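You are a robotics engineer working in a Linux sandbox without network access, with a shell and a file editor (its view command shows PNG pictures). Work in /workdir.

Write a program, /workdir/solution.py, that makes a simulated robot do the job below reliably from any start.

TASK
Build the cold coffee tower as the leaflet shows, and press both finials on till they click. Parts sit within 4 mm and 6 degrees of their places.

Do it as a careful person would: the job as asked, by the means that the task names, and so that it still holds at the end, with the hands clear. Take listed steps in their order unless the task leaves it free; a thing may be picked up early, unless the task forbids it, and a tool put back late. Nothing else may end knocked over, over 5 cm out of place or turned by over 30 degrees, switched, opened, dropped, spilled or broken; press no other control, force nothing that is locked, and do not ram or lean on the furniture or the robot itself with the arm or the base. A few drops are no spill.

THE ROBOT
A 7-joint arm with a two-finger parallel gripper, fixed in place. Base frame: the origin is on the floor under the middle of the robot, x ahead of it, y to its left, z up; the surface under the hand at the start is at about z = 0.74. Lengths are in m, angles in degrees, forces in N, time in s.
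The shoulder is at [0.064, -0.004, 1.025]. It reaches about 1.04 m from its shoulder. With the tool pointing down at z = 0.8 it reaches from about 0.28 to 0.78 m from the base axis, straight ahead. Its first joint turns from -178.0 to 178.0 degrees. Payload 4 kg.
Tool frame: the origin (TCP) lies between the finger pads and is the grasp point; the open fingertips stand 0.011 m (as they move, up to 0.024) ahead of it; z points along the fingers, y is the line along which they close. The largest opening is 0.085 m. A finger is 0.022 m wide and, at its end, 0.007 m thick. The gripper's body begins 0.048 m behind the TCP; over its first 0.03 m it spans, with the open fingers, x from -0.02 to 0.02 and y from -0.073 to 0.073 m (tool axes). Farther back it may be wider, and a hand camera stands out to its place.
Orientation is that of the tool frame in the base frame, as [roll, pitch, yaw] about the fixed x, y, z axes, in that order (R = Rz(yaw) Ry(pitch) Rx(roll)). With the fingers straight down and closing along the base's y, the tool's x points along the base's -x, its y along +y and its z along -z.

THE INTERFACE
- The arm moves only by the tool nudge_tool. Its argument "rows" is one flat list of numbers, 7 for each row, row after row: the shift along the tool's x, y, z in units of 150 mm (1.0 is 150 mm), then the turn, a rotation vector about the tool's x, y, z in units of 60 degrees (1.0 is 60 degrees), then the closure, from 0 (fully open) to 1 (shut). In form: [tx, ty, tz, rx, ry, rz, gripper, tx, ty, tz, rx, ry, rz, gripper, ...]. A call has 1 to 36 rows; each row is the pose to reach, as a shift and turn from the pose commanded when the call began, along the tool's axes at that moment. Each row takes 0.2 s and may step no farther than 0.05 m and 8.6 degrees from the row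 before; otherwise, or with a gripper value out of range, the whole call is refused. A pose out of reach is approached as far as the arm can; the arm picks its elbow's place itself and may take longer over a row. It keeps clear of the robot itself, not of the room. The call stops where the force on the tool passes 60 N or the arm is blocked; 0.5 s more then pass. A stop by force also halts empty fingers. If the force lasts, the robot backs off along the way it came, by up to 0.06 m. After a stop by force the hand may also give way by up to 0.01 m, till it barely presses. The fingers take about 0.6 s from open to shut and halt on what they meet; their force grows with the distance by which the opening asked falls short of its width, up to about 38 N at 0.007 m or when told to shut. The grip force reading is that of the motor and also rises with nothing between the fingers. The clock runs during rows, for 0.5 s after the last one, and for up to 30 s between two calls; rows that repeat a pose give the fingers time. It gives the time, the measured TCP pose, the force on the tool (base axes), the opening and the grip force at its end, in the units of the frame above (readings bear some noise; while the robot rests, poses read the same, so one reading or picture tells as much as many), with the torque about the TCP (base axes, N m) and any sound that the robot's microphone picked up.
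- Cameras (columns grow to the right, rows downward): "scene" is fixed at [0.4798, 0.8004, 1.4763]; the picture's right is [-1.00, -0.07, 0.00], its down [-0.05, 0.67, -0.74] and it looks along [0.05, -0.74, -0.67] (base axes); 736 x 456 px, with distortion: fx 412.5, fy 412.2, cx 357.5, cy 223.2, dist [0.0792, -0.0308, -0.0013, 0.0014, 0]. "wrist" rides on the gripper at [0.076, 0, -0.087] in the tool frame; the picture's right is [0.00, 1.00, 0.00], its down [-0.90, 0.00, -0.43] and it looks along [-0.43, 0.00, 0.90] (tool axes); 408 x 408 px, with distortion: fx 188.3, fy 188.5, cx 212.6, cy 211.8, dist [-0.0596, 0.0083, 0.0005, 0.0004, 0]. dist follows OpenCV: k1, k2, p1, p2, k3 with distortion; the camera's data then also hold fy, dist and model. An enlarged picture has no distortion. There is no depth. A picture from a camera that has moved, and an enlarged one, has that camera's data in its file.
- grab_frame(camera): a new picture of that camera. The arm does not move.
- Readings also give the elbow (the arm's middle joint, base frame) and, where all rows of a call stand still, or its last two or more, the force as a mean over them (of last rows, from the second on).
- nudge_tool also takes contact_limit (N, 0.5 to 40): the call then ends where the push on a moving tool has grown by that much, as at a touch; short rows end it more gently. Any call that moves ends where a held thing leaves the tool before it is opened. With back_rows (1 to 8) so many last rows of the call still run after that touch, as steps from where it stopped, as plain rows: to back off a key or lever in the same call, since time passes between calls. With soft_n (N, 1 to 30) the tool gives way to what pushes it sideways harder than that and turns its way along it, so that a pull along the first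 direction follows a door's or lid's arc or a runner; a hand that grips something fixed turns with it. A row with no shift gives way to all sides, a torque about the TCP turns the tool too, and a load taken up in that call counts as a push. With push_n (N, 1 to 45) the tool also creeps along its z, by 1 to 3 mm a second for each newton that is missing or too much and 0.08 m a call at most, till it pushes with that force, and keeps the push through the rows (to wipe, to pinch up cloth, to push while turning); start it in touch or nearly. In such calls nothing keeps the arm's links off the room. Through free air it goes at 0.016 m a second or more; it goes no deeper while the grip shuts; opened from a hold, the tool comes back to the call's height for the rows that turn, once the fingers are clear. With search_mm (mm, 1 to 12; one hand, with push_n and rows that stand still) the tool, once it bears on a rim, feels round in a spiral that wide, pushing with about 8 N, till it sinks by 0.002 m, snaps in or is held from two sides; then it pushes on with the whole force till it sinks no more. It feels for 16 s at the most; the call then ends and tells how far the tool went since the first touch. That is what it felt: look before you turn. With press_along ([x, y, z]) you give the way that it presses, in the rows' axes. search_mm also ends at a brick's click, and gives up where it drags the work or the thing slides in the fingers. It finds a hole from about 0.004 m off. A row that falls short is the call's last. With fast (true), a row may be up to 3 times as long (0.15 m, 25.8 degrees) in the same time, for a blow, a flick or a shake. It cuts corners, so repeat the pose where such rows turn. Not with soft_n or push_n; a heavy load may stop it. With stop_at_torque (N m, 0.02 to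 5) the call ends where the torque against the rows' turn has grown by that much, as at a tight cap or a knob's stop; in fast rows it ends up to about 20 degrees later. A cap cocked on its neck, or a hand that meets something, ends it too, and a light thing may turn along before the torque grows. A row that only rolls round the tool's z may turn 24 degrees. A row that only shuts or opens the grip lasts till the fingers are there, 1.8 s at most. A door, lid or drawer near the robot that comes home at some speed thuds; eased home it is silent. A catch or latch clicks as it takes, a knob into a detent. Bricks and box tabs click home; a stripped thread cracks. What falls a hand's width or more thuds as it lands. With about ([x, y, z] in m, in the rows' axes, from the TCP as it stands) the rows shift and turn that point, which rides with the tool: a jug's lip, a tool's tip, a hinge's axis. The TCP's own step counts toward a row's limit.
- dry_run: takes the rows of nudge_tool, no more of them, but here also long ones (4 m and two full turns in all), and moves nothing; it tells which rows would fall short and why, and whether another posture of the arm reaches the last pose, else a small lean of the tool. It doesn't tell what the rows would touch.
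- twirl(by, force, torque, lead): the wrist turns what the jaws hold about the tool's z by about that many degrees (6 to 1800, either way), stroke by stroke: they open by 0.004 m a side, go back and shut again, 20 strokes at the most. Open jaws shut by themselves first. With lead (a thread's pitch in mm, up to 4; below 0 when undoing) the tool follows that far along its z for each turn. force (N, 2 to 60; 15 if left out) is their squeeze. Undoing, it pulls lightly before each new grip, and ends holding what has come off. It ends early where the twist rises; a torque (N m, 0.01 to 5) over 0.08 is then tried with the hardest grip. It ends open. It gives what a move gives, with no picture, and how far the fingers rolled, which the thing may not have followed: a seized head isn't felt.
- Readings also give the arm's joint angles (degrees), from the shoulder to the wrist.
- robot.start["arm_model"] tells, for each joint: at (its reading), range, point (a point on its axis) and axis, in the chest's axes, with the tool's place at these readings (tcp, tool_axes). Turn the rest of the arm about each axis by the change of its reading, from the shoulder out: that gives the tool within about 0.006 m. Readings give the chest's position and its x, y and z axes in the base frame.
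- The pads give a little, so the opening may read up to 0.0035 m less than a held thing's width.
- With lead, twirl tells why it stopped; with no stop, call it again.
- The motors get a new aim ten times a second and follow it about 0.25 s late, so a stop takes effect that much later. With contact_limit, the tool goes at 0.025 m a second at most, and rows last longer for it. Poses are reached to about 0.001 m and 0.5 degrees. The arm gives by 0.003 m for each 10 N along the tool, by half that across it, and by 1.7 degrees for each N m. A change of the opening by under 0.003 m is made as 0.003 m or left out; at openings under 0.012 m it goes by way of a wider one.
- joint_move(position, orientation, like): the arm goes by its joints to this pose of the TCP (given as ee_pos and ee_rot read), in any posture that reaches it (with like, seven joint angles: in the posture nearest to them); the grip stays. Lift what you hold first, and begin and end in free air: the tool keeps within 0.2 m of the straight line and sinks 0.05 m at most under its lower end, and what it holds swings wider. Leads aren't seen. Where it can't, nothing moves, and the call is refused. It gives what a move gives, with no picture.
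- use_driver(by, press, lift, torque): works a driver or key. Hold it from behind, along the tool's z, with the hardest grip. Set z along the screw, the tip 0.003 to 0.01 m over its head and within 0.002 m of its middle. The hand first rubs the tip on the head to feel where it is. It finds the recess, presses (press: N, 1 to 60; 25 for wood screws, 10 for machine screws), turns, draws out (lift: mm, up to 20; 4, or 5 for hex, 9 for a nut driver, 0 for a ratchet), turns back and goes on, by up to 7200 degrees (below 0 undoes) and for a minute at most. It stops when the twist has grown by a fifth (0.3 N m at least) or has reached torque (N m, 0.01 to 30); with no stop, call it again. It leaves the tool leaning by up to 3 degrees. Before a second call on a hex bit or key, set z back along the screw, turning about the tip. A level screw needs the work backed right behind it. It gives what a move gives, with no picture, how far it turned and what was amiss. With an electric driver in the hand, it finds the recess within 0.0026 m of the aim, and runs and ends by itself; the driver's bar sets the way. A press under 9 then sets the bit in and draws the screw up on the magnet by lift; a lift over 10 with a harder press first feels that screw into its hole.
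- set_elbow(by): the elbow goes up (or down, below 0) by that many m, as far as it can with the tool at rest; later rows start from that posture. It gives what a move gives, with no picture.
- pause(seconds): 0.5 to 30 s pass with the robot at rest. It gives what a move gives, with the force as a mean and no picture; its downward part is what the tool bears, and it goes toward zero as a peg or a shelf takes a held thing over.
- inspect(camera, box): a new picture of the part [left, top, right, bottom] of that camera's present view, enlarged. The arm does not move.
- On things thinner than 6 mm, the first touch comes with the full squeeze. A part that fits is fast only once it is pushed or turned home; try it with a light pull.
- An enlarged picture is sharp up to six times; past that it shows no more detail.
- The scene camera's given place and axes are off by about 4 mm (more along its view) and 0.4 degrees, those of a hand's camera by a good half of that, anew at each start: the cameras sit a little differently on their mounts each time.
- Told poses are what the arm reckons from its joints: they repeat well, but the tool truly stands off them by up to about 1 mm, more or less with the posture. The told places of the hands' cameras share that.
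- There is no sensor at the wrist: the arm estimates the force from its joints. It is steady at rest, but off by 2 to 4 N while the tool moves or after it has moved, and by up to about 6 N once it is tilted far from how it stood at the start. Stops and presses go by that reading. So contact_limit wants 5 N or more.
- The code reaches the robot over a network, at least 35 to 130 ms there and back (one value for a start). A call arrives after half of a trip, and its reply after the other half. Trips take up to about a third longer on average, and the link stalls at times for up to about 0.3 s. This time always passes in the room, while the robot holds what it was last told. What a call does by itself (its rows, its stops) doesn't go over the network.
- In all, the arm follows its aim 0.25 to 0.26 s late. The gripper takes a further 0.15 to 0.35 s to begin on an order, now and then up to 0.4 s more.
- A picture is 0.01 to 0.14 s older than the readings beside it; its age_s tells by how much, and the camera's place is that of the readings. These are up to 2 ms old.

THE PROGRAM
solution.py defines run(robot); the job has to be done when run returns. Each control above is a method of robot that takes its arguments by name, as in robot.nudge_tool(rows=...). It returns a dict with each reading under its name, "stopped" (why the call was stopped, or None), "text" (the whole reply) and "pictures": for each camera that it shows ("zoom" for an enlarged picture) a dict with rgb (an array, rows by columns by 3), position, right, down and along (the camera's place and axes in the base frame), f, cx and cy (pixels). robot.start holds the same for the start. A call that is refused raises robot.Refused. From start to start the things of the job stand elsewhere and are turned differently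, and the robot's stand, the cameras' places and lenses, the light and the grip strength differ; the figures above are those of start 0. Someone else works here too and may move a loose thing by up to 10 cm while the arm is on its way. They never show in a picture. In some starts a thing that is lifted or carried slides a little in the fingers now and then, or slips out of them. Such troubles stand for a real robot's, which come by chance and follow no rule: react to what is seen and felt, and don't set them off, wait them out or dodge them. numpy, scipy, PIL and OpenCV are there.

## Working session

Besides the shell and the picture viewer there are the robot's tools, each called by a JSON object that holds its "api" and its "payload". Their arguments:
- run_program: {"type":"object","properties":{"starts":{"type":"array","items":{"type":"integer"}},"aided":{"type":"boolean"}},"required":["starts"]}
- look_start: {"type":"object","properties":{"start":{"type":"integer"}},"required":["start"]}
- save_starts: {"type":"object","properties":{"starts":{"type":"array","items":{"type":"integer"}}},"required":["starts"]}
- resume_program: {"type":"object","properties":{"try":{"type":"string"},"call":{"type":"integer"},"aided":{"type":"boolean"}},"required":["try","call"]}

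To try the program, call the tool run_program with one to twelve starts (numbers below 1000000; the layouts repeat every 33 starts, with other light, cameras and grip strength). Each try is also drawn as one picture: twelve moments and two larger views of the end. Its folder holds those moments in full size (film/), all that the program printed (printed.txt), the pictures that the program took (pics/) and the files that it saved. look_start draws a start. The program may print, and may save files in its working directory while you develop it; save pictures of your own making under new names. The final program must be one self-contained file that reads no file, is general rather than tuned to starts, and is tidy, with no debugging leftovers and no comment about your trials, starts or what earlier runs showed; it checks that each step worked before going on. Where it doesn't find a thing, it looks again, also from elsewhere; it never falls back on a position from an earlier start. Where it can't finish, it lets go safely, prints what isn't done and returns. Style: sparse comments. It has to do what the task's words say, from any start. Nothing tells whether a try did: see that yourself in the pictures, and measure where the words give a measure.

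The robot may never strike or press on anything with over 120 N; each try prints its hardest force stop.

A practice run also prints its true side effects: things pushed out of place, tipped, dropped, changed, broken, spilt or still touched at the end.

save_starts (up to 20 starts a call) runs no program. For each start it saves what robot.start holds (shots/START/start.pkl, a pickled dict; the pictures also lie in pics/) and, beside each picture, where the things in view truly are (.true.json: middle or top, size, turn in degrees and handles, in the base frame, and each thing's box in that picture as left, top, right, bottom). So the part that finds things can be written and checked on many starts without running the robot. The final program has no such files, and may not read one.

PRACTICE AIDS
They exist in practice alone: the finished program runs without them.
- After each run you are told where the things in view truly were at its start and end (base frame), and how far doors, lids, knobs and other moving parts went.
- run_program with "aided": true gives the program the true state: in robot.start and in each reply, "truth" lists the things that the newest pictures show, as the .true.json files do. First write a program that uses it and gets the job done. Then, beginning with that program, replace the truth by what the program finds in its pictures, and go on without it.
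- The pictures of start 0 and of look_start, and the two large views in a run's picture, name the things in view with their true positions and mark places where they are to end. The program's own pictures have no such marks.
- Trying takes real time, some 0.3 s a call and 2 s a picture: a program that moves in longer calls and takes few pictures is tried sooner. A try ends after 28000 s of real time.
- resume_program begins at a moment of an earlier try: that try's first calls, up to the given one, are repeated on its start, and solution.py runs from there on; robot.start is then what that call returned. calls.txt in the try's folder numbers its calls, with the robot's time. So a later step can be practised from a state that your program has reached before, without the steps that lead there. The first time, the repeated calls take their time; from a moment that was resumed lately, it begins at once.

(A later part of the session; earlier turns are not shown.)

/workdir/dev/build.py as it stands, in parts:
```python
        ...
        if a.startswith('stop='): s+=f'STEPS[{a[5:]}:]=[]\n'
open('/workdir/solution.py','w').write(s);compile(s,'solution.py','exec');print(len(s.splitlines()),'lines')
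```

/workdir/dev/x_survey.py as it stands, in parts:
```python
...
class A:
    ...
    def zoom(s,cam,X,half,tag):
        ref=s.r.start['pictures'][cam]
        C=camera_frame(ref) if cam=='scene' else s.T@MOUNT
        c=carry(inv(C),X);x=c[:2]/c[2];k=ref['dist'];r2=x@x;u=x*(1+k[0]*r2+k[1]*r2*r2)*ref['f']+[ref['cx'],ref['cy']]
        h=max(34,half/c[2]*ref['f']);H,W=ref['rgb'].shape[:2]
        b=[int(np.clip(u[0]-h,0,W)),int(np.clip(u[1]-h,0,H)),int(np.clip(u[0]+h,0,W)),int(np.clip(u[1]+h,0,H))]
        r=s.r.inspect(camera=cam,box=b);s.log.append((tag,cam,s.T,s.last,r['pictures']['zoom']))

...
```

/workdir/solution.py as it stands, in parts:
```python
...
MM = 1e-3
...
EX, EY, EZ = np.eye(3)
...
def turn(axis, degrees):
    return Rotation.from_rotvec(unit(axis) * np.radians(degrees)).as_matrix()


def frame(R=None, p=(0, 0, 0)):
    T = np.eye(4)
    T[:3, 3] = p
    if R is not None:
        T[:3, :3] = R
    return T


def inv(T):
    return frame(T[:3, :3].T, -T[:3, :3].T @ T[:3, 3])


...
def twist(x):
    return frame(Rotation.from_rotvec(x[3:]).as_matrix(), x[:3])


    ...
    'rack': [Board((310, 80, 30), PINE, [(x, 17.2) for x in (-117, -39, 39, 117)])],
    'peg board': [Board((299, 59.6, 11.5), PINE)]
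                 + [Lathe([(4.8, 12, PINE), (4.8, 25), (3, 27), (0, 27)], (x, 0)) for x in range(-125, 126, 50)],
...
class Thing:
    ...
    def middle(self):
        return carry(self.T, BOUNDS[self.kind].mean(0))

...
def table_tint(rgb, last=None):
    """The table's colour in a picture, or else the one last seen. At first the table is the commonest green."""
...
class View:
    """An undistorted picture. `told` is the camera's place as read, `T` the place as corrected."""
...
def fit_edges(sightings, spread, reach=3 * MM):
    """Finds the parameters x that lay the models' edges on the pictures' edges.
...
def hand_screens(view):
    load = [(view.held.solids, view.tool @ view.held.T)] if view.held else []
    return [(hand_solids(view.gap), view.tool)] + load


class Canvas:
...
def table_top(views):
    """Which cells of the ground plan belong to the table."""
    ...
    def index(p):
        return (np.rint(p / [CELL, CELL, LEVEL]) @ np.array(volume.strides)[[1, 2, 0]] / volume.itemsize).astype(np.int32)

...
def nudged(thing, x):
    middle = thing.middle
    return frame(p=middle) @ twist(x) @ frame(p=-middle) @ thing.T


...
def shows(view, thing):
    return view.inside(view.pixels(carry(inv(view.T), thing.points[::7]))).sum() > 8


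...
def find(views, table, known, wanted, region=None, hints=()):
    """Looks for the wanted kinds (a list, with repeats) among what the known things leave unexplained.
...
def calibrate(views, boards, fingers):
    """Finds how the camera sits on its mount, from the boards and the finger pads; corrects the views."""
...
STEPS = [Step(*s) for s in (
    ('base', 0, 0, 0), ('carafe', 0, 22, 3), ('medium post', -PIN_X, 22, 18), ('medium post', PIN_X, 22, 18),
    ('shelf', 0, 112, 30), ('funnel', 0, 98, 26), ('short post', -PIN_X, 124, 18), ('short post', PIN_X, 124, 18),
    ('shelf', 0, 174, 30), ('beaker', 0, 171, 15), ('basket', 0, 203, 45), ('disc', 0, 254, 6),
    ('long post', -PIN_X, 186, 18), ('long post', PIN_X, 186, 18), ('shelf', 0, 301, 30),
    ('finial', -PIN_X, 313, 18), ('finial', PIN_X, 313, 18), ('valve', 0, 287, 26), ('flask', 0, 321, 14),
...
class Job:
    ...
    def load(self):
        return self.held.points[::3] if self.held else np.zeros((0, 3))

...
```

View /workdir/pics/a.png

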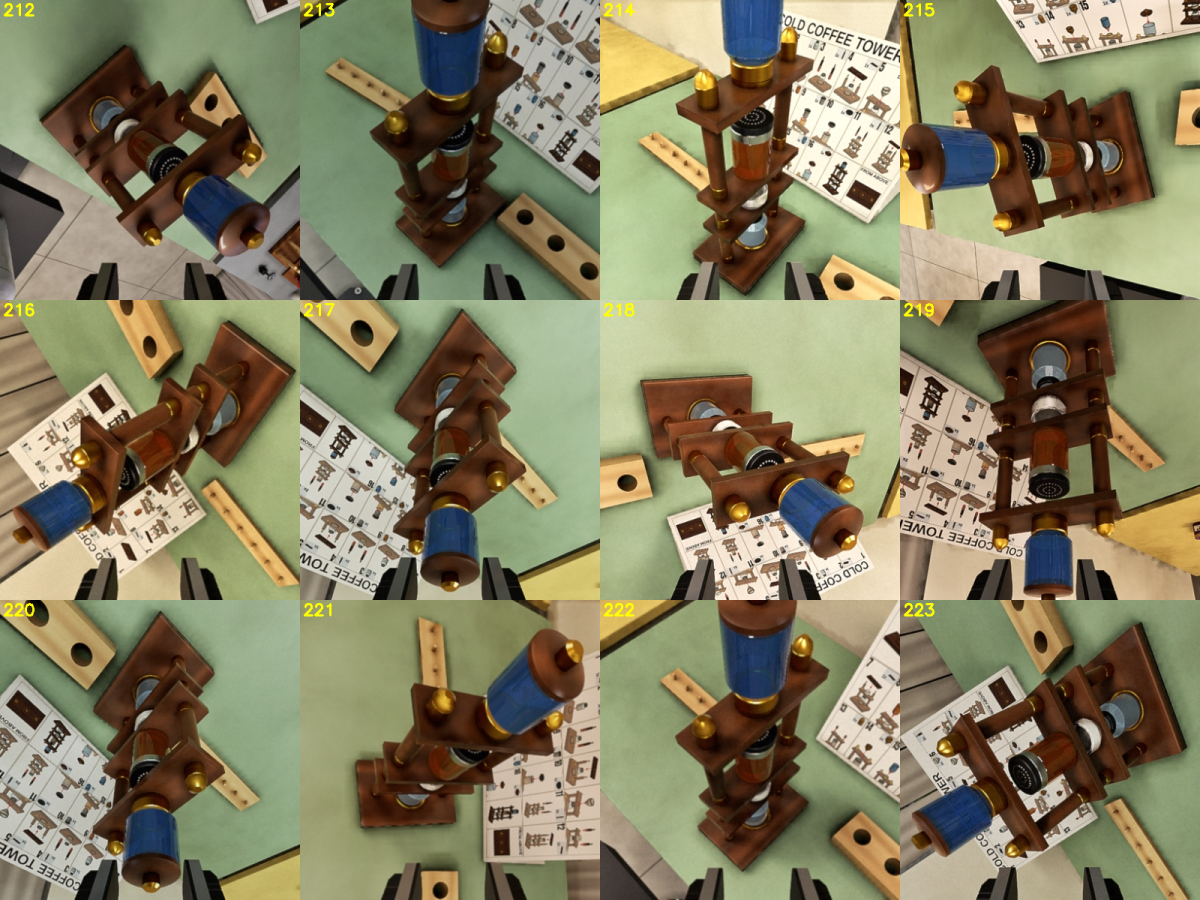

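{"api": "run_program", "payload": {"starts": [224,225,226,227,228,229,230,231,232], "aided": false}}

```text
start 224: the program ran to its end; ended at 750 s after 414 calls; force stops 0; side effects: none; picture: runs/036_start224/film.png
truly, at the start (base frame, m): tower base middle [0.435, 0.025, 0.76], turned -87.0 degrees; medium post middle [0.557, 0.384, 0.812], turned -91.0 degrees; medium post middle [0.556, 0.334, 0.812], turned -91.0 degrees; tower shelf middle [0.367, 0.192, 0.746], turned 2.0 degrees; short post middle [0.566, -0.055, 0.78], turned -161.0 degrees; short post middle [0.265, 0.12, 0.78], turned 43.0 degrees; tower shelf middle [0.379, 0.294, 0.746], turned 5.0 degrees; long post middle [0.558, 0.484, 0.824], turned -91.0 degrees; long post middle [0.558, 0.434, 0.824], turned -91.0 degrees; tower shelf middle [0.36, 0.397, 0.746], turned 10.0 degrees; small carafe middle [0.618, 0.092, 0.776], turned -10.0 degrees; china funnel middle [0.389, -0.161, 0.766], turned 23.0 degrees; amber beaker middle [0.261, -0.223, 0.778], turned -171.0 degrees; grounds basket middle [0.316, 0.038, 0.768], turned -93.0 degrees; spreader disc middle [0.347, -0.276, 0.748], turned 75.0 degrees; drip valve middle [0.388, -0.361, 0.764], turned 135.0 degrees
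truly, at the end (base frame, m): tower base middle [0.435, 0.025, 0.76], turned -87.0 degrees; medium post middle [0.432, 0.095, 0.822], turned -94.0 degrees; medium post middle [0.438, -0.045, 0.822], turned -155.0 degrees; tower shelf middle [0.435, 0.026, 1.047], turned -87.0 degrees; short post middle [0.438, -0.045, 0.904], turned -174.0 degrees; short post middle [0.432, 0.095, 0.904], turned 8.0 degrees; tower shelf middle [0.436, 0.025, 0.92], turned -87.0 degrees; long post middle [0.432, 0.095, 0.998], turned -73.0 degrees; long post middle [0.438, -0.044, 0.998], turned -87.0 degrees; tower shelf middle [0.435, 0.026, 0.858], turned -88.0 degrees; small carafe middle [0.435, 0.027, 0.798], turned -47.0 degrees; china funnel middle [0.436, 0.026, 0.864], turned 34.0 degrees; amber beaker middle [0.436, 0.026, 0.949], turned -145.0 degrees; grounds basket middle [0.435, 0.026, 0.971], turned -112.0 degrees; spreader disc middle [0.435, 0.025, 1.001], turned 165.0 degrees; drip valve middle [0.436, 0.025, 1.05], turned 152.0 degrees
funnel: the fingers missed the funnel
The tower is built and both finials have clicked.

start 225: the program ran to its end; ended at 780 s after 414 calls; force stops 0; side effects: none; picture: runs/036_start225/film.png
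truly, at the start (base frame, m): tower base middle [0.497, -0.119, 0.76], turned -87.0 degrees; medium post middle [0.65, 0.167, 0.812], turned -83.0 degrees; medium post middle [0.656, 0.118, 0.812], turned -83.0 degrees; tower shelf middle [0.425, 0.041, 0.746], turned 3.0 degrees; short post middle [0.301, -0.041, 0.78], turned 5.0 degrees; short post middle [0.372, 0.051, 0.792], turned 172.0 degrees; tower shelf middle [0.66, 0.391, 0.746], turned 159.0 degrees; long post middle [0.638, 0.267, 0.824], turned -83.0 degrees; long post middle [0.644, 0.217, 0.824], turned -83.0 degrees; tower shelf middle [0.409, 0.195, 0.746], turned -72.0 degrees; small carafe middle [0.416, -0.491, 0.776], turned -79.0 degrees; china funnel middle [0.361, -0.388, 0.766], turned -10.0 degrees; amber beaker middle [0.727, -0.31, 0.767], turned -91.0 degrees; grounds basket middle [0.51, -0.415, 0.768], turned -87.0 degrees; spreader disc middle [0.353, -0.229, 0.748], turned -57.0 degrees; drip valve middle [0.497, -0.281, 0.764], turned -110.0 degrees
truly, at the end (base frame, m): tower base middle [0.497, -0.119, 0.76], turned -87.0 degrees; medium post middle [0.494, -0.05, 0.822], turned -86.0 degrees; medium post middle [0.5, -0.189, 0.822], turned -150.0 degrees; tower shelf middle [0.497, -0.12, 1.047], turned -87.0 degrees; short post middle [0.494, -0.05, 0.904], turned -30.0 degrees; short post middle [0.5, -0.189, 0.904], turned 168.0 degrees; tower shelf middle [0.497, -0.12, 0.92], turned 93.0 degrees; long post middle [0.494, -0.05, 0.998], turned -82.0 degrees; long post middle [0.5, -0.189, 0.998], turned -96.0 degrees; tower shelf middle [0.497, -0.119, 0.858], turned -87.0 degrees; small carafe middle [0.497, -0.119, 0.798], turned -15.0 degrees; china funnel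 middle [0.497, -0.119, 0.864], turned 50.0 degrees; amber beaker middle [0.496, -0.119, 0.949], turned 4.0 degrees; grounds basket middle [0.497, -0.12, 0.971], turned -28.0 degrees; spreader disc middle [0.497, -0.119, 1.001], turned -69.0 degrees; drip valve middle [0.496, -0.12, 1.05], turned -116.0 degrees
The tower is built and both finials have clicked.

start 226: the program ran to its end; ended at 777 s after 419 calls; force stops 0; side effects: none; picture: runs/036_start226/film.png
truly, at the start (base frame, m): tower base middle [0.513, -0.07, 0.76], turned 1.0 degrees; medium post middle [0.46, 0.2, 0.812], turned -102.0 degrees; medium post middle [0.451, 0.151, 0.812], turned -102.0 degrees; tower shelf middle [0.336, -0.133, 0.746], turned -72.0 degrees; short post middle [0.335, 0.107, 0.78], turned 18.0 degrees; short post middle [0.366, -0.172, 0.792], turned 154.0 degrees; tower shelf middle [0.339, 0.433, 0.746], turned 12.0 degrees; long post middle [0.48, 0.298, 0.824], turned -102.0 degrees; long post middle [0.47, 0.249, 0.824], turned -102.0 degrees; tower shelf middle [0.597, 0.23, 0.746], turned 87.0 degrees; small carafe middle [0.717, -0.516, 0.776], turned 3.0 degrees; china funnel middle [0.656, -0.257, 0.766], turned -76.0 degrees; amber beaker middle [0.269, -0.179, 0.778], turned -26.0 degrees; grounds basket middle [0.366, -0.292, 0.768], turned -41.0 degrees; spreader disc middle [0.372, -0.534, 0.748], turned 87.0 degrees; drip valve middle [0.556, -0.653, 0.764], turned -72.0 degrees
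truly, at the end (base frame, m): tower base middle [0.513, -0.07, 0.76], turned 1.0 degrees; medium post middle [0.583, -0.069, 0.822], turned -162.0 degrees; medium post middle [0.443, -0.071, 0.822], turned -102.0 degrees; tower shelf middle [0.513, -0.07, 1.047], turned 1.0 degrees; short post middle [0.583, -0.069, 0.904], turned 11.0 degrees; short post middle [0.443, -0.071, 0.904], turned 146.0 degrees; tower shelf middle [0.513, -0.07, 0.858], turned 1.0 degrees; long post middle [0.583, -0.069, 0.998], turned 177.0 degrees; long post middle [0.444, -0.071, 0.998], turned 179.0 degrees; tower shelf middle [0.513, -0.071, 0.92], turned 1.0 degrees; small carafe middle [0.513, -0.071, 0.798], turned -29.0 degrees; china funnel middle [0.512, -0.071, 0.864], turned -29.0 degrees; amber beaker middle [0.512, -0.071, 0.949], turned -18.0 degrees; grounds basket middle [0.511, -0.07, 0.971], turned 6.0 degrees; spreader disc middle [0.511, -0.07, 1.001], turned -167.0 degrees; drip valve middle [0.512, -0.07, 1.05], turned -72.0 degrees
The tower is built and both finials have clicked.

start 227: the program ran to its end; ended at 755 s after 407 calls; force stops 0; side effects: none; picture: runs/036_start227/film.png
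truly, at the start (base frame, m): tower base middle [0.478, -0.012, 0.76], turned -85.0 degrees; medium post middle [0.569, 0.353, 0.812], turned -97.0 degrees; medium post middle [0.563, 0.303, 0.812], turned -97.0 degrees; tower shelf middle [0.381, 0.151, 0.746], turned 2.0 degrees; short post middle [0.616, 0.095, 0.78], turned 141.0 degrees; short post middle [0.461, 0.397, 0.78], turned -6.0 degrees; tower shelf middle [0.35, 0.236, 0.746], turned -5.0 degrees; long post middle [0.581, 0.452, 0.824], turned -97.0 degrees; long post middle [0.575, 0.402, 0.824], turned -97.0 degrees; tower shelf middle [0.4, 0.331, 0.746], turned -5.0 degrees; small carafe middle [0.373, -0.269, 0.776], turned -90.0 degrees; china funnel middle [0.34, 0.068, 0.766], turned 74.0 degrees; amber beaker middle [0.605, -0.034, 0.778], turned 124.0 degrees; grounds basket middle [0.461, -0.265, 0.768], turned -106.0 degrees; spreader disc middle [0.413, -0.562, 0.748], turned 61.0 degrees; drip valve middle [0.413, -0.164, 0.764], turned -17.0 degrees
truly, at the end (base frame, m): tower base middle [0.478, -0.012, 0.76], turned -85.0 degrees; medium post middle [0.472, 0.058, 0.822], turned -101.0 degrees; medium post middle [0.484, -0.082, 0.822], turned -173.0 degrees; tower shelf middle [0.479, -0.012, 1.047], turned -85.0 degrees; short post middle [0.472, 0.058, 0.904], turned -13.0 degrees; tower shelf middle [0.478, -0.011, 0.92], turned -85.0 degrees; long post middle [0.472, 0.059, 0.998], turned -104.0 degrees; long post middle [0.484, -0.081, 0.998], turned -101.0 degrees; tower shelf middle [0.478, -0.012, 0.858], turned -85.0 degrees; small carafe middle [0.479, -0.01, 0.798], turned -14.0 degrees; china funnel middle [0.479, -0.013, 0.864], turned 49.0 degrees; amber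 beaker middle [0.478, -0.012, 0.949], turned 114.0 degrees; grounds basket middle [0.478, -0.012, 0.971], turned -51.0 degrees; spreader disc middle [0.478, -0.012, 1.001], turned 81.0 degrees; drip valve middle [0.479, -0.013, 1.05], turned -37.0 degrees; water flask middle [0.479, -0.013, 1.1], turned -107.0 degrees
shelf: the shelf is not where it was
The tower is built and both finials have clicked.

start 228: the program ran to its end; ended at 867 s after 479 calls; force stops 0; side effects: none; picture: runs/036_start228/film.png
truly, at the start (base frame, m): tower base middle [0.612, 0.001, 0.76], turned -175.0 degrees; medium post middle [0.637, 0.318, 0.812], turned -87.0 degrees; medium post middle [0.639, 0.268, 0.812], turned -87.0 degrees; tower shelf middle [0.475, 0.165, 0.746], turned -176.0 degrees; short post middle [0.599, 0.125, 0.78], turned 147.0 degrees; short post middle [0.348, 0.262, 0.78], turned -177.0 degrees; tower shelf middle [0.491, 0.256, 0.746], turned -9.0 degrees; long post middle [0.632, 0.418, 0.824], turned -87.0 degrees; long post middle [0.635, 0.368, 0.824], turned -87.0 degrees; tower shelf middle [0.452, 0.451, 0.746], turned -77.0 degrees; small carafe middle [0.459, -0.163, 0.776], turned 77.0 degrees; china funnel middle [0.448, -0.055, 0.766], turned -129.0 degrees; amber beaker middle [0.526, -0.145, 0.767], turned -92.0 degrees; grounds basket middle [0.492, -0.357, 0.768], turned -4.0 degrees; spreader disc middle [0.804, -0.323, 0.748], turned -150.0 degrees; drip valve middle [0.404, -0.479, 0.764], turned 83.0 degrees
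truly, at the end (base frame, m): tower base middle [0.612, 0.001, 0.76], turned -175.0 degrees; medium post middle [0.682, 0.008, 0.822], turned -135.0 degrees; medium post middle [0.542, -0.004, 0.822], turned -148.0 degrees; tower shelf middle [0.611, 0.002, 0.858], turned -175.0 degrees; short post middle [0.542, -0.004, 0.904], turned 128.0 degrees; short post middle [0.681, 0.008, 0.904], turned -170.0 degrees; tower shelf middle [0.611, 0.002, 1.047], turned 5.0 degrees; long post middle [0.681, 0.008, 0.998], turned -132.0 degrees; long post middle [0.542, -0.004, 0.998], turned -160.0 degrees; tower shelf middle [0.612, 0.002, 0.92], turned -175.0 degrees; small carafe middle [0.611, 0.001, 0.798], turned 120.0 degrees; china funnel middle [0.61, 0.001, 0.864], turned -97.0 degrees; amber beaker middle [0.611, 0.001, 0.949], turned -99.0 degrees; grounds basket middle [0.611, 0.002, 0.971], turned 18.0 degrees; spreader disc middle [0.61, 0.002, 1.001], turned -145.0 degrees; drip valve middle [0.61, 0.001, 1.05], turned 92.0 degrees
funnel: stopped in row 6: the held thing left the tool; the commanded pose is now the measured one
shelf: stopped in row 6: the held thing left the tool; the commanded pose is now the measured one
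shelf: stopped in row 5: the held thing left the tool; the commanded pose is now the measured one
finial: the held thing left the tool; the commanded pose is now the measured one
The tower is built and both finials have clicked.

start 229: the program ran to its end; ended at 736 s after 395 calls; force stops 0; side effects: none; picture: runs/036_start229/film.png
truly, at the start (base frame, m): tower base middle [0.454, 0.025, 0.76], turned 176.0 degrees; medium post middle [0.654, 0.323, 0.812], turned -96.0 degrees; medium post middle [0.649, 0.273, 0.812], turned -96.0 degrees; tower shelf middle [0.416, 0.158, 0.746], turned 7.0 degrees; short post middle [0.618, 0.077, 0.78], turned -148.0 degrees; short post middle [0.395, 0.292, 0.78], turned 154.0 degrees; tower shelf middle [0.44, 0.245, 0.746], turned 0.0 degrees; long post middle [0.664, 0.423, 0.824], turned -96.0 degrees; long post middle [0.659, 0.373, 0.824], turned -96.0 degrees; tower shelf middle [0.419, 0.392, 0.746], turned 11.0 degrees; small carafe middle [0.354, -0.257, 0.776], turned -67.0 degrees; china funnel middle [0.388, -0.11, 0.766], turned -147.0 degrees; amber beaker middle [0.592, -0.103, 0.778], turned -80.0 degrees; grounds basket middle [0.486, -0.464, 0.768], turned 165.0 degrees; spreader disc middle [0.501, -0.18, 0.748], turned 165.0 degrees; drip valve middle [0.689, -0.069, 0.764], turned -72.0 degrees
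truly, at the end (base frame, m): tower base middle [0.454, 0.025, 0.76], turned 176.0 degrees; medium post middle [0.524, 0.02, 0.822], turned -90.0 degrees; medium post middle [0.384, 0.03, 0.822], turned -74.0 degrees; tower shelf middle [0.454, 0.025, 1.047], turned -4.0 degrees; short post middle [0.384, 0.03, 0.904], turned -123.0 degrees; short post middle [0.524, 0.02, 0.904], turned 148.0 degrees; tower shelf middle [0.454, 0.025, 0.92], turned -4.0 degrees; long post middle [0.524, 0.02, 0.998], turned -169.0 degrees; long post middle [0.385, 0.03, 0.998], turned -101.0 degrees; tower shelf middle [0.454, 0.024, 0.858], turned -4.0 degrees; small carafe middle [0.453, 0.024, 0.798], turned -19.0 degrees; china funnel middle [0.453, 0.024, 0.864], turned -131.0 degrees; amber beaker middle [0.453, 0.024, 0.949], turned -45.0 degrees; grounds basket middle [0.453, 0.024, 0.971], turned -130.0 degrees; spreader disc middle [0.454, 0.023, 1.001], turned 161.0 degrees; drip valve middle [0.453, 0.024, 1.05], turned -30.0 degrees
The tower is built and both finials have clicked.

start 230: the program ran to its end; ended at 750 s after 411 calls; force stops 0; side effects: none; picture: runs/036_start230/film.png
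truly, at the start (base frame, m): tower base middle [0.505, -0.112, 0.76], turned -86.0 degrees; medium post middle [0.627, 0.203, 0.812], turned -98.0 degrees; medium post middle [0.62, 0.153, 0.812], turned -98.0 degrees; tower shelf middle [0.458, 0.087, 0.746], turned -7.0 degrees; short post middle [0.673, -0.09, 0.78], turned -83.0 degrees; short post middle [0.313, 0.042, 0.78], turned 85.0 degrees; tower shelf middle [0.435, 0.34, 0.746], turned 174.0 degrees; long post middle [0.64, 0.302, 0.824], turned -98.0 degrees; long post middle [0.634, 0.252, 0.824], turned -98.0 degrees; tower shelf middle [0.463, 0.24, 0.746], turned -173.0 degrees; small carafe middle [0.357, -0.454, 0.776], turned 124.0 degrees; china funnel middle [0.672, -0.245, 0.766], turned 99.0 degrees; amber beaker middle [0.475, -0.355, 0.767], turned -177.0 degrees; grounds basket middle [0.379, -0.14, 0.768], turned 76.0 degrees; spreader disc middle [0.483, -0.428, 0.748], turned 102.0 degrees; drip valve middle [0.669, -0.419, 0.764], turned 84.0 degrees
truly, at the end (base frame, m): tower base middle [0.505, -0.112, 0.76], turned -86.0 degrees; medium post middle [0.501, -0.042, 0.822], turned -103.0 degrees; medium post middle [0.51, -0.181, 0.822], turned -169.0 degrees; tower shelf middle [0.506, -0.111, 1.047], turned -86.0 degrees; short post middle [0.501, -0.042, 0.904], turned 65.0 degrees; tower shelf middle [0.506, -0.112, 0.92], turned 94.0 degrees; long post middle [0.501, -0.041, 0.998], turned -164.0 degrees; long post middle [0.51, -0.181, 0.998], turned -139.0 degrees; tower shelf middle [0.506, -0.112, 0.858], turned 94.0 degrees; small carafe middle [0.506, -0.11, 0.798], turned -177.0 degrees; china funnel middle [0.506, -0.111, 0.864], turned 69.0 degrees; amber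 beaker middle [0.505, -0.111, 0.949], turned 77.0 degrees; grounds basket middle [0.506, -0.11, 0.971], turned 120.0 degrees; spreader disc middle [0.506, -0.11, 1.001], turned 121.0 degrees; drip valve middle [0.506, -0.11, 1.05], turned 63.0 degrees; water flask middle [0.506, -0.109, 1.1], turned -55.0 degrees
The tower is built and both finials have clicked.

start 231: the program ran to its end; ended at 804 s after 458 calls; force stops 0; side effects: none; picture: runs/036_start231/film.png
truly, at the start (base frame, m): tower base middle [0.542, -0.046, 0.76], turned -9.0 degrees; medium post middle [0.647, 0.235, 0.812], turned -90.0 degrees; medium post middle [0.647, 0.185, 0.812], turned -90.0 degrees; tower shelf middle [0.498, 0.133, 0.746], turned -165.0 degrees; short post middle [0.541, 0.339, 0.792], turned 34.0 degrees; short post middle [0.739, 0.103, 0.78], turned 125.0 degrees; tower shelf middle [0.446, 0.248, 0.746], turned -14.0 degrees; long post middle [0.646, 0.335, 0.824], turned -90.0 degrees; long post middle [0.647, 0.285, 0.824], turned -90.0 degrees; tower shelf middle [0.501, 0.347, 0.746], turned -3.0 degrees; small carafe middle [0.454, -0.193, 0.776], turned 86.0 degrees; china funnel middle [0.686, -0.52, 0.766], turned 62.0 degrees; amber beaker middle [0.735, -0.358, 0.778], turned 59.0 degrees; grounds basket middle [0.402, -0.354, 0.768], turned -168.0 degrees; spreader disc middle [0.544, -0.482, 0.748], turned -54.0 degrees; drip valve middle [0.547, -0.268, 0.764], turned 29.0 degrees
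truly, at the end (base frame, m): tower base middle [0.542, -0.046, 0.76], turned -9.0 degrees; medium post middle [0.473, -0.036, 0.822], turned -81.0 degrees; medium post middle [0.611, -0.057, 0.822], turned -114.0 degrees; tower shelf middle [0.542, -0.046, 0.858], turned 171.0 degrees; short post middle [0.611, -0.056, 0.904], turned -26.0 degrees; short post middle [0.473, -0.036, 0.904], turned 80.0 degrees; tower shelf middle [0.542, -0.046, 1.047], turned -8.0 degrees; long post middle [0.473, -0.036, 0.998], turned -180.0 degrees; long post middle [0.611, -0.056, 0.998], turned -145.0 degrees; tower shelf middle [0.542, -0.046, 0.92], turned -8.0 degrees; small carafe middle [0.543, -0.045, 0.798], turned 87.0 degrees; china funnel middle [0.542, -0.045, 0.864], turned 157.0 degrees; amber beaker middle [0.542, -0.045, 0.949], turned 31.0 degrees; grounds basket middle [0.542, -0.045, 0.971], turned -110.0 degrees; spreader disc middle [0.543, -0.046, 1.001], turned 11.0 degrees; drip valve middle [0.542, -0.045, 1.05], turned 27.0 degrees
funnel: stopped in row 5: the held thing left the tool; the commanded pose is now the measured one
funnel: stopped in row 6: the held thing left the tool; the commanded pose is now the measured one
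short post: the held thing left the tool; the commanded pose is now the measured one
The tower is built and both finials have clicked.

start 232: the program ran to its end; ended at 848 s after 454 calls; force stops 0; side effects: none; picture: runs/036_start232/film.png
truly, at the start (base frame, m): tower base middle [0.448, -0.04, 0.76], turned -93.0 degrees; medium post middle [0.603, 0.386, 0.812], turned -96.0 degrees; medium post middle [0.599, 0.336, 0.812], turned -96.0 degrees; tower shelf middle [0.408, 0.147, 0.746], turned 15.0 degrees; short post middle [0.678, 0.467, 0.78], turned 93.0 degrees; short post middle [0.32, 0.276, 0.78], turned -43.0 degrees; tower shelf middle [0.449, 0.307, 0.746], turned 33.0 degrees; long post middle [0.613, 0.485, 0.824], turned -96.0 degrees; long post middle [0.608, 0.436, 0.824], turned -96.0 degrees; tower shelf middle [0.415, 0.469, 0.746], turned -22.0 degrees; small carafe middle [0.554, -0.289, 0.776], turned 83.0 degrees; china funnel middle [0.663, -0.029, 0.772], turned -94.0 degrees; amber beaker middle [0.318, 0.001, 0.778], turned 170.0 degrees; grounds basket middle [0.612, 0.08, 0.768], turned -22.0 degrees; spreader disc middle [0.631, -0.441, 0.748], turned 97.0 degrees; drip valve middle [0.657, -0.106, 0.769], turned 108.0 degrees
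truly, at the end (base frame, m): tower base middle [0.448, -0.04, 0.76], turned -93.0 degrees; medium post middle [0.451, 0.03, 0.822], turned -89.0 degrees; medium post middle [0.444, -0.11, 0.822], turned -167.0 degrees; tower shelf middle [0.447, -0.04, 1.047], turned -93.0 degrees; short post middle [0.451, 0.03, 0.904], turned 117.0 degrees; short post middle [0.444, -0.11, 0.904], turned -104.0 degrees; tower shelf middle [0.448, -0.041, 0.92], turned -93.0 degrees; long post middle [0.451, 0.03, 0.998], turned 135.0 degrees; long post middle [0.444, -0.11, 0.998], turned -107.0 degrees; tower shelf middle [0.447, -0.039, 0.858], turned -93.0 degrees; small carafe middle [0.448, -0.038, 0.798], turned 76.0 degrees; china funnel middle [0.448, -0.039, 0.864], turned -129.0 degrees; amber beaker middle [0.447, -0.04, 0.949], turned 177.0 degrees; grounds basket middle [0.447, -0.039, 0.971], turned -4.0 degrees; spreader disc middle [0.448, -0.039, 1.001], turned -176.0 degrees; drip valve middle [0.447, -0.04, 1.05], turned 82.0 degrees
long post: the held thing left the tool; the commanded pose is now the measured one
The tower is built and both finials have clicked.
```

```bash
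cd /workdir; cmp solution.py runs/036_start232/solution.py && echo same; grep -cE "slipped out|left the tool" runs/03[456]_start*/printed.txt | awk -F: '{s+=$2; n+=($2>0)} END{print s, n}'
cat > dev/measure.py <<'EOF'
# offsets (mm) of the parts from their places on the base, from the last pictures of a try
import sys,glob,json
exec(open('/workdir/solution.py').read())
np.set_printoptions(suppress=True,linewidth=200)
def pic(p):
    j=json.load(open(p[:-4]+'.json'));j=j.get('camera',j) if isinstance(j.get('camera'),dict) else j
    return {**j,'rgb':cv2.imread(p)[...,::-1]}
for d in sys.argv[1:]:
    P=sorted(glob.glob(d+'/pics/*zoom.png'));tint=None;V=[]
    for p in P[:13]:
        v=View(pic(p),tint=tint);tint=v.tint;V.append(v)
    fingers=[V.pop(3)];table=table_top(V)
    boards=find(V,table,[],['leaflet','rack','peg board','base','shelf','shelf','shelf'])
    E=calibrate(V,[b for b in boards if b.kind!='leaflet'],fingers)
    B=next(b for b in boards if b.kind=='base').T
    W=[View(pic(p),E,0.04,tint) for p in P[-3:]]
    parts=[Thing(s.kind,B@frame(p=[s.x*MM,0,s.z*MM])) for s in STEPS];n=len(parts)
    top=[i for i,s in enumerate(STEPS) if s.kind in('disc','valve','flask','lid','finial')]
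    def pose(i,x):
        own=x[3+2*i:5+2*i] if i else (0,0)
        T=B@frame(turn(EZ,np.degrees(x[2])),[x[0],x[1],0])@frame(p=[STEPS[i].x*MM+own[0],own[1],STEPS[i].z*MM])
        if i in top:
            k=3+2*n+6*len(W)+3*top.index(i);T=nudged(Thing(STEPS[i].kind,T),np.r_[0,0,x[k:k+3],0])
        return T
    S=[(v,t.solids,lambda x,v=v,i=i,j=j:inv(v.T@twist(x[3+2*n+6*j:9+2*n+6*j]))@pose(i,x),[(o.solids,o.T) for o in parts if o is not t]+hand_screens(v))
       for j,v in enumerate(W) for i,t in enumerate(parts) if shows(v,t)]
    spread=[2*MM,2*MM,.01]+[(2 if s.x==0 and s.kind!='shelf' else .7)*MM for s in STEPS for _ in 'xy']+([.5*MM]*3+[.0015]*3)*len(W)+[1*MM,.03,.03]*len(top)
    x,sup=fit_edges(S,spread,2.5*MM)
    out=[]
    for i in top:
        k=3+2*n+6*len(W)+3*top.index(i)
        out.append(f"{STEPS[i].kind[:3]} {np.hypot(*x[3+2*i:5+2*i])/MM:.1f}/{x[k]/MM:+.1f}/{np.degrees(np.hypot(*x[k+1:k+3])):.0f}")
    print(d[-3:],' '.join(out),flush=True)
EOF
export OMP_NUM_THREADS=1 OPENBLAS_NUM_THREADS=1; time python3 dev/measure.py runs/034_start211 runs/036_start230
```

```text
same
28 13
211 dis 2.3/+0.4/2 fin 0.4/+0.4/0 fin 0.2/-0.0/0 val 1.0/-1.7/1 fla 1.6/-0.6/0 lid 1.3/-0.8/0
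230 dis 1.8/-0.1/1 fin 0.1/-0.0/1 fin 0.2/-0.0/0 val 1.8/-1.9/1 fla 2.5/-0.3/1 lid 2.2/-0.9/0
real	0m30.721s
user	0m30.157s
sys	0m0.399s
```

```bash
cd /workdir; export OMP_NUM_THREADS=1 OPENBLAS_NUM_THREADS=1; ls -d runs/03[456]_start* | xargs -P2 -n17 python3 dev/measure.py | sort > /tmp/meas.txt; cat /tmp/meas.txt; python3 - <<'EOF'
import cv2,glob,numpy as np
ims=[]
for d in sorted(glob.glob('/workdir/runs/036_start*'))+['/workdir/runs/035_start214']:
    p=sorted(glob.glob(d+'/pics/*zoom*.png'))[-3 if '214' in d else -1]
    im=cv2.resize(cv2.imread(p),(260,260),interpolation=cv2.INTER_AREA);cv2.putText(im,d[-3:],(4,20),0,.6,(0,255,255),2);ims.append(im)
cv2.imwrite('/workdir/pics/a.png',np.vstack([np.hstack(ims[:5]),np.hstack(ims[5:])]))
EOF
```

```text
200 dis 1.0/+0.2/1 fin 0.1/-0.1/1 fin 0.1/+0.3/1 val 1.7/-2.6/1 fla 0.7/-0.4/0 lid 0.6/-1.0/0
201 dis 0.9/-0.3/1 fin 0.1/-0.2/0 fin 0.4/-0.0/1 val 1.6/-0.7/2 fla 1.2/-1.2/0 lid 1.7/-1.2/0
202 dis 1.4/+0.8/0 fin 0.0/+0.0/0 fin 0.9/+0.1/0 val 0.8/-1.9/1 fla 1.2/-0.3/1 lid 1.3/-0.7/0
217 dis 1.0/+0.8/1 fin 0.2/+0.3/0 fin 0.1/+0.5/1 val 1.4/-1.7/0 fla 1.3/-0.6/0 lid 1.4/-0.8/0
218 dis 1.3/+0.1/1 fin 0.5/-0.3/0 fin 0.1/-0.1/1 val 0.5/-2.4/1 fla 0.1/-0.9/1 lid 0.7/-1.2/0
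219 dis 0.6/-0.6/1 fin 0.1/+0.0/0 fin 0.3/+0.0/0 val 0.7/-1.1/2 fla 0.7/-1.0/1 lid 1.3/-0.9/0
220 dis 0.5/+0.7/1 fin 0.3/+0.2/0 fin 0.3/+0.2/1 val 0.6/-1.8/1 fla 0.7/-0.5/0 lid 0.5/-1.0/0
221 dis 0.5/+1.2/1 fin 0.5/+0.1/1 fin 0.7/-0.1/1 val 0.2/-1.5/2 fla 0.7/-0.3/0 lid 0.9/-0.7/0
222 dis 0.9/+1.0/1 fin 0.4/+0.5/1 fin 0.3/+0.2/0 val 0.8/-2.0/1 fla 0.6/-0.5/0 lid 0.5/-0.7/0
223 dis 0.7/-0.4/2 fin 0.8/+0.2/1 fin 0.5/+0.3/0 val 0.6/-0.8/2 fla 0.0/-0.9/0 lid 0.4/-0.8/0
224 dis 0.3/+0.1/1 fin 0.4/+0.1/1 fin 0.1/+0.0/0 val 1.1/-1.8/1 fla 0.4/-0.5/0 lid 0.2/-0.7/0
225 dis 0.8/-0.0/1 fin 0.5/+0.2/0 fin 0.7/+0.1/1 val 0.9/-1.9/1 fla 1.5/-0.7/0 lid 1.0/-0.9/0
226 dis 1.7/+0.1/0 fin 0.6/+0.4/0 fin 0.1/+0.1/1 val 1.2/-1.8/0 fla 0.6/-0.9/0 lid 0.4/-1.1/0
227 dis 0.5/+0.2/1 fin 0.2/+0.1/0 fin 0.6/+0.0/1 val 1.4/-1.6/2 fla 1.3/-0.5/1 lid 0.7/-0.7/0
228 dis 1.6/+0.9/1 fin 0.5/+0.2/0 fin 0.3/-0.1/0 val 1.8/-1.6/1 fla 1.7/-0.5/0 lid 1.8/-0.9/0
229 dis 1.6/+0.7/2 fin 0.7/+0.1/1 fin 0.2/+0.0/0 val 1.4/-1.8/1 fla 1.2/-0.6/0 lid 0.6/-0.9/0
230 dis 1.8/-0.1/1 fin 0.1/-0.0/1 fin 0.2/-0.0/0 val 1.8/-1.9/1 fla 2.5/-0.3/1 lid 2.2/-0.9/0
231 dis 1.3/+0.8/1 fin 0.4/-0.0/1 fin 0.3/+0.1/1 val 1.1/-1.9/1 fla 2.0/-0.4/1 lid 2.1/-0.9/0
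232 dis 1.3/+0.3/0 fin 0.6/+0.3/1 fin 0.6/+0.4/1 val 0.5/-1.8/1 fla 1.2/-0.2/1 lid 1.5/-0.6/0Traceback (most recent call last):
  File "/workdir/dev/measure.py", line 15, in <module>
    B=next(b for b in boards if b.kind=='base').T
      ~~~~^^^^^^^^^^^^^^^^^^^^^^^^^^^^^^^^^^^^^
StopIteration
```

View /workdir/pics/a.png

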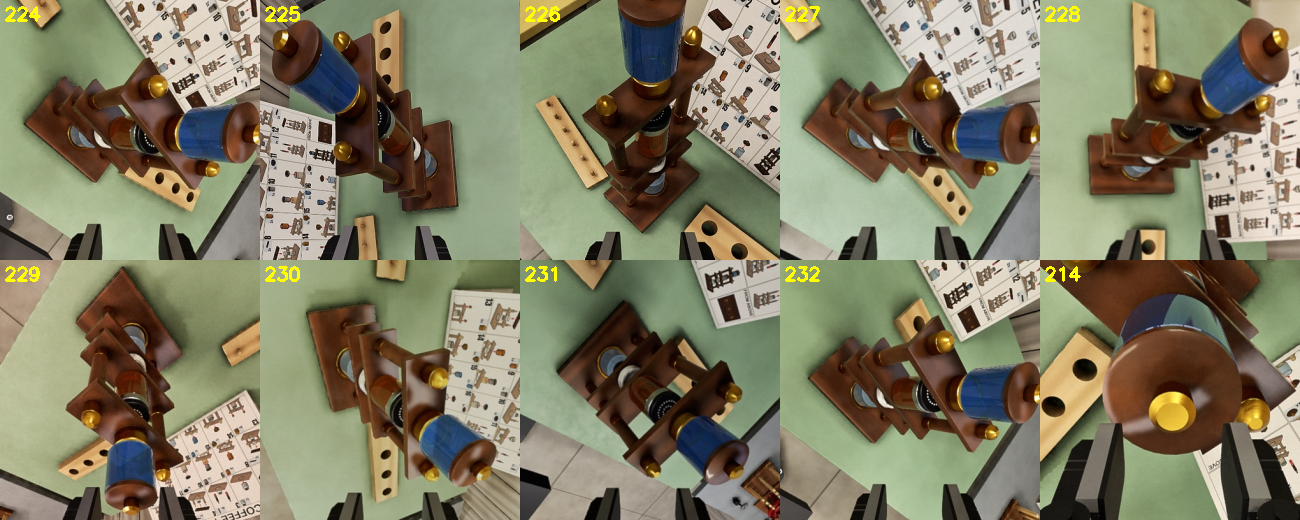

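```bash
cd /workdir; export OMP_NUM_THREADS=1 OPENBLAS_NUM_THREADS=1
(python3 dev/measure.py $(ls -d runs/03[45]_start* | sed -n 5,17p) > /tmp/meas2.txt 2>&1 &) ; sed -n 24,42p runs/034_start203/calls.txt | tr '\n' ';'; echo; sed -n 24,42p runs/034_start201/calls.txt | tr '\n' ';'; echo
cat > /tmp/c203.py <<'EOF'
import sys,glob,json
exec(open('/workdir/solution.py').read())
def pic(p):
    j=json.load(open(p[:-4]+'.json'));j=j.get('camera',j) if isinstance(j.get('camera'),dict) else j
    return {**j,'rgb':cv2.imread(p)[...,::-1]}
d='/workdir/runs/034_start203'
P=sorted(glob.glob(d+'/pics/*zoom.png'));print([p[-12:-9] for p in P[:16]],glob.glob(d+'/pics/000*'))
for first in (None,'start'):
    tint=None;V=[]
    if first:
        w=glob.glob(d+'/pics/000*wrist.png')
        if not w: break
        tint=table_tint(cv2.imread(w[0])[...,::-1])
    for p in P[:13]:
        v=View(pic(p),tint=tint);tint=v.tint;V.append(v)
    V.pop(3);table=table_top(V)
    print([(b.kind,b.middle.round(3).tolist()) for b in find(V,table,[],['leaflet','rack','peg board','base','shelf','shelf','shelf'])])
EOF
python3 /tmp/c203.py; sleep 170; cat /tmp/meas2.txt
```

```text
24 30.9 s inspect;25 33.3 s joint_move;26 33.3 s inspect;27 66.2 s joint_move;28 69.0 s joint_move;29 70.2 s nudge_tool;30 70.2 s inspect;31 71.9 s nudge_tool;32 72.0 s inspect;33 73.1 s nudge_tool;34 75.4 s nudge_tool;35 77.3 s nudge_tool;36 79.1 s nudge_tool;37 81.0 s nudge_tool;38 82.8 s nudge_tool;39 84.0 s joint_move;40 84.1 s inspect;41 86.0 s nudge_tool;42 89.2 s nudge_tool;
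24 38.1 s inspect;25 40.4 s joint_move;26 40.4 s inspect;27 73.4 s joint_move;28 77.0 s joint_move;29 77.0 s inspect;30 80.2 s joint_move;31 80.3 s inspect;32 85.5 s nudge_tool;33 91.3 s joint_move;34 91.3 s inspect;35 93.0 s nudge_tool;36 93.1 s inspect;37 94.1 s nudge_tool;38 96.7 s nudge_tool;39 98.5 s nudge_tool;40 100.3 s nudge_tool;41 102.3 s nudge_tool;42 104.5 s joint_move;
['004', '006', '008', '009', '012', '014', '016', '019', '021', '023', '026', '028', '030', '035', '038', '048'] ['/workdir/runs/034_start203/pics/000_scene.png', '/workdir/runs/034_start203/pics/000_wrist.json', '/workdir/runs/034_start203/pics/000_scene.json', '/workdir/runs/034_start203/pics/000_wrist.png']
[]
[('leaflet', [0.714, -0.051, 0.867]), ('rack', [0.498, -0.399, 0.751]), ('base', [0.458, -0.127, 0.756]), ('peg board', [0.546, 0.185, 0.752]), ('shelf', [0.338, 0.15, 0.745]), ('shelf', [0.299, 0.068, 0.746]), ('shelf', [0.312, 0.266, 0.746])]
204 dis 1.6/+0.9/1 fin 0.3/+0.2/1 fin 0.6/+0.3/0 val 0.9/-1.7/1 fla 1.4/-0.4/0 lid 1.7/-0.8/0
205 dis 2.1/+0.2/1 fin 0.3/-0.2/0 fin 0.5/-0.4/0 val 0.8/-1.4/2 fla 1.0/-0.6/1 lid 1.5/-0.7/0
206 dis 0.9/+0.7/1 fin 0.1/-0.1/0 fin 0.3/+0.2/1 val 0.6/-1.7/1 fla 0.7/-0.6/0 lid 0.3/-0.9/0
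207 dis 2.2/+0.1/1 fin 0.6/+0.1/1 fin 0.7/+0.3/1 val 1.2/-1.4/1 fla 1.5/-0.9/0 lid 1.7/-1.1/0
208 dis 1.1/+0.8/1 fin 0.2/+0.2/1 fin 0.5/+0.1/0 val 1.4/-1.6/1 fla 1.0/-0.6/1 lid 2.1/-0.9/0
209 dis 2.1/+0.4/1 fin 0.3/+0.1/0 fin 0.5/+0.4/0 val 1.2/-1.6/1 fla 1.1/-0.3/0 lid 1.1/-0.6/0
210 dis 0.6/+0.0/0 fin 0.5/+0.1/1 fin 0.5/+0.0/0 val 2.0/-1.5/2 fla 1.2/-0.4/1 lid 0.6/-0.6/0
211 dis 2.3/+0.4/2 fin 0.4/+0.4/0 fin 0.2/-0.0/0 val 1.0/-1.7/1 fla 1.6/-0.6/0 lid 1.3/-0.8/0
212 dis 2.1/+0.6/3 fin 0.3/+0.1/1 fin 0.6/+0.0/0 val 3.4/-0.3/1 fla 1.5/-0.7/1 lid 1.9/-1.1/0
213 dis 0.7/-0.4/0 fin 0.4/+0.6/1 fin 0.5/+0.1/0 val 0.3/-1.8/1 fla 0.7/-0.5/1 lid 1.2/-0.7/0
214 dis 1.0/+0.7/2 fin 0.6/-0.0/0 fin 0.4/-0.1/1 val 0.4/-1.5/1 fla 0.5/-0.7/0 lid 0.9/-1.0/0
```

```bash
cd /workdir; export OMP_NUM_THREADS=1 OPENBLAS_NUM_THREADS=1; cat /tmp/meas2.txt | tail -2; cat > /tmp/c2.py <<'EOF'
import sys,glob,json
exec(open('/workdir/solution.py').read())
np.set_printoptions(suppress=True,linewidth=200,precision=2)
d='/workdir/runs/034_start203/pics/'
a,b=cv2.imread(d+'000_wrist.png'),cv2.imread(d+'004_zoom.png')
print(table_tint(a[...,::-1]),table_tint(b[...,::-1]),table_tint(b[...,::-1],table_tint(a[...,::-1])))
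cv2.imwrite('/workdir/pics/a.png',np.hstack([cv2.resize(i,(330,330),interpolation=cv2.INTER_AREA) for i in (a,b)]))
# start pictures: how much of the green is the table's, and how far the tint drifts in a try
rows=[]
for f in glob.glob('/workdir/runs/03[2-6]_*/pics/000_wrist.png')+glob.glob('/workdir/shots/*/pics/*wrist.png'):
    rgb=cv2.imread(f)[...,::-1];t=table_tint(rgb);p=rgb[::4,::4].reshape(-1,3)+.5;h=np.log(p[:,::2]/p[:,1:2]);g=(h.sum(1)<-.18)&(p[:,1]>60)
    m=g&(np.abs(h-np.log(t[::2]/t[1]))<[.08,.14]).all(1);rows.append((m.sum()/g.sum(),m.mean(),*np.log(t[::2]/t[1])))
rows=np.array(rows);print(len(rows),rows.min(0),rows.max(0))
worst=[]
for r in sorted(glob.glob('/workdir/runs/03[456]_*')):
    t0=t=table_tint(cv2.imread(r+'/pics/000_wrist.png')[...,::-1]);D=[]
    for p in sorted(glob.glob(r+'/pics/*zoom.png')):
        t=table_tint(cv2.imread(p)[...,::-1],t);D.append(np.abs(np.log(t[::2]/t[1])-np.log(t0[::2]/t0[1])))
    worst.append((r[-3:],np.max(D,0).round(2).tolist()))
print(sorted(worst,key=lambda w:-max(w[1]))[:8])
EOF
python3 /tmp/c2.py
```

```text
214 dis 1.0/+0.7/2 fin 0.6/-0.0/0 fin 0.4/-0.1/1 val 0.4/-1.5/1 fla 0.5/-0.7/0 lid 0.9/-1.0/0
215 dis 0.8/+0.6/2 fin 0.5/-0.1/0 fin 0.4/+0.1/0 val 0.9/-1.9/0 fla 1.5/-0.8/1 lid 1.5/-1.0/0
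[219.5 240.5 197.5] [255.5 240.5 148.5] [179.5 203.5 152.5]
190 [ 0.66  0.17 -0.18 -0.34] [ 0.93  0.46  0.02 -0.12]
[('206', [0.09, 0.18]), ('211', [0.11, 0.18]), ('207', [0.04, 0.17]), ('228', [0.05, 0.17]), ('214', [0.07, 0.16]), ('217', [0.09, 0.16]), ('224', [0.05, 0.16]), ('209', [0.06, 0.15])]
```

View /workdir/pics/a.png

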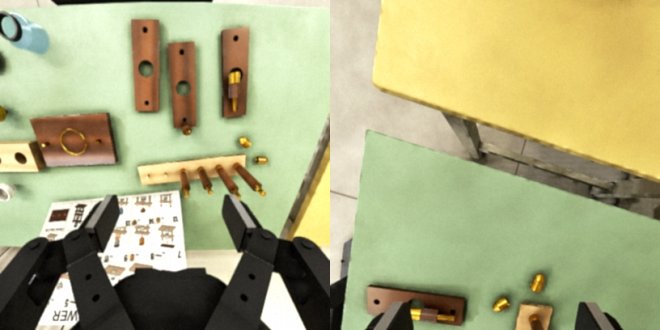

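```bash
cd /workdir; export OMP_NUM_THREADS=1 OPENBLAS_NUM_THREADS=1; sed -i "s#;tint=None;V=\[\]#;tint=table_tint(cv2.imread(d+'/pics/000_wrist.png')[...,::-1]);V=[]#" dev/measure.py; python3 dev/measure.py runs/034_start203 runs/035_start216; grep -h "^216" /tmp/meas2.txt
cmp solution.py dev/bak/final_034.py && cmp solution.py runs/036_start232/solution.py && echo "solution.py is the file that was tried"
grep -nE "open\(|pickle|import os|truth|print\(" solution.py; grep -nE "^\s*#" solution.py | grep -v -- "-----"
cat runs/03[456]_start*/printed.txt | grep -vE "slipped out|left the tool" | sort | uniq -c
```

```text
203 dis 1.9/-0.1/1 fin 0.3/-0.1/1 fin 0.6/-0.2/0 val 1.1/-1.9/1 fla 1.3/-0.6/1 lid 1.7/-1.1/0
216 dis 0.1/-0.0/1 fin 0.3/+0.4/0 fin 0.2/+0.0/0 val 2.0/-0.6/1 fla 1.5/-0.6/0 lid 1.0/-0.7/0
216 dis 0.1/-0.0/1 fin 0.3/+0.4/0 fin 0.2/+0.0/0 val 2.0/-0.6/1 fla 1.5/-0.6/0 lid 1.0/-0.7/0
solution.py is the file that was tried
2132:                print(f'{step.kind}: {trouble}')
2159:        print(f'Stopped: {reason}.')
2163:        print(f'The hand may not be clear: {reason}.')
2165:    print('Not done: ' + ', '.join(left) if left else 'The tower is built and both finials have clicked.')
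212:# Parts that have to be taken in a makeshift way and laid down anew count as kinds of their own.
941:# Where a part is gripped: width, lowest and highest point (mm).
952:# The arm's radius at eight places each along the upper arm, the forearm and the wrist.
954:# The camera mast on the robot's stand, and its head.
1422:# The leaflet's steps: the part, its place along the base, its foot's height, and how deep it goes in (mm).
     33 The tower is built and both finials have clicked.
      1 beaker: the tower is not as it was
      3 carafe: something has been moved
      1 disc: the disc is not where it was
      1 finial: no room round the finial
      2 funnel: the fingers missed the funnel
      4 shelf: the shelf is not where it was
      1 valve: the valve is not where it was
```

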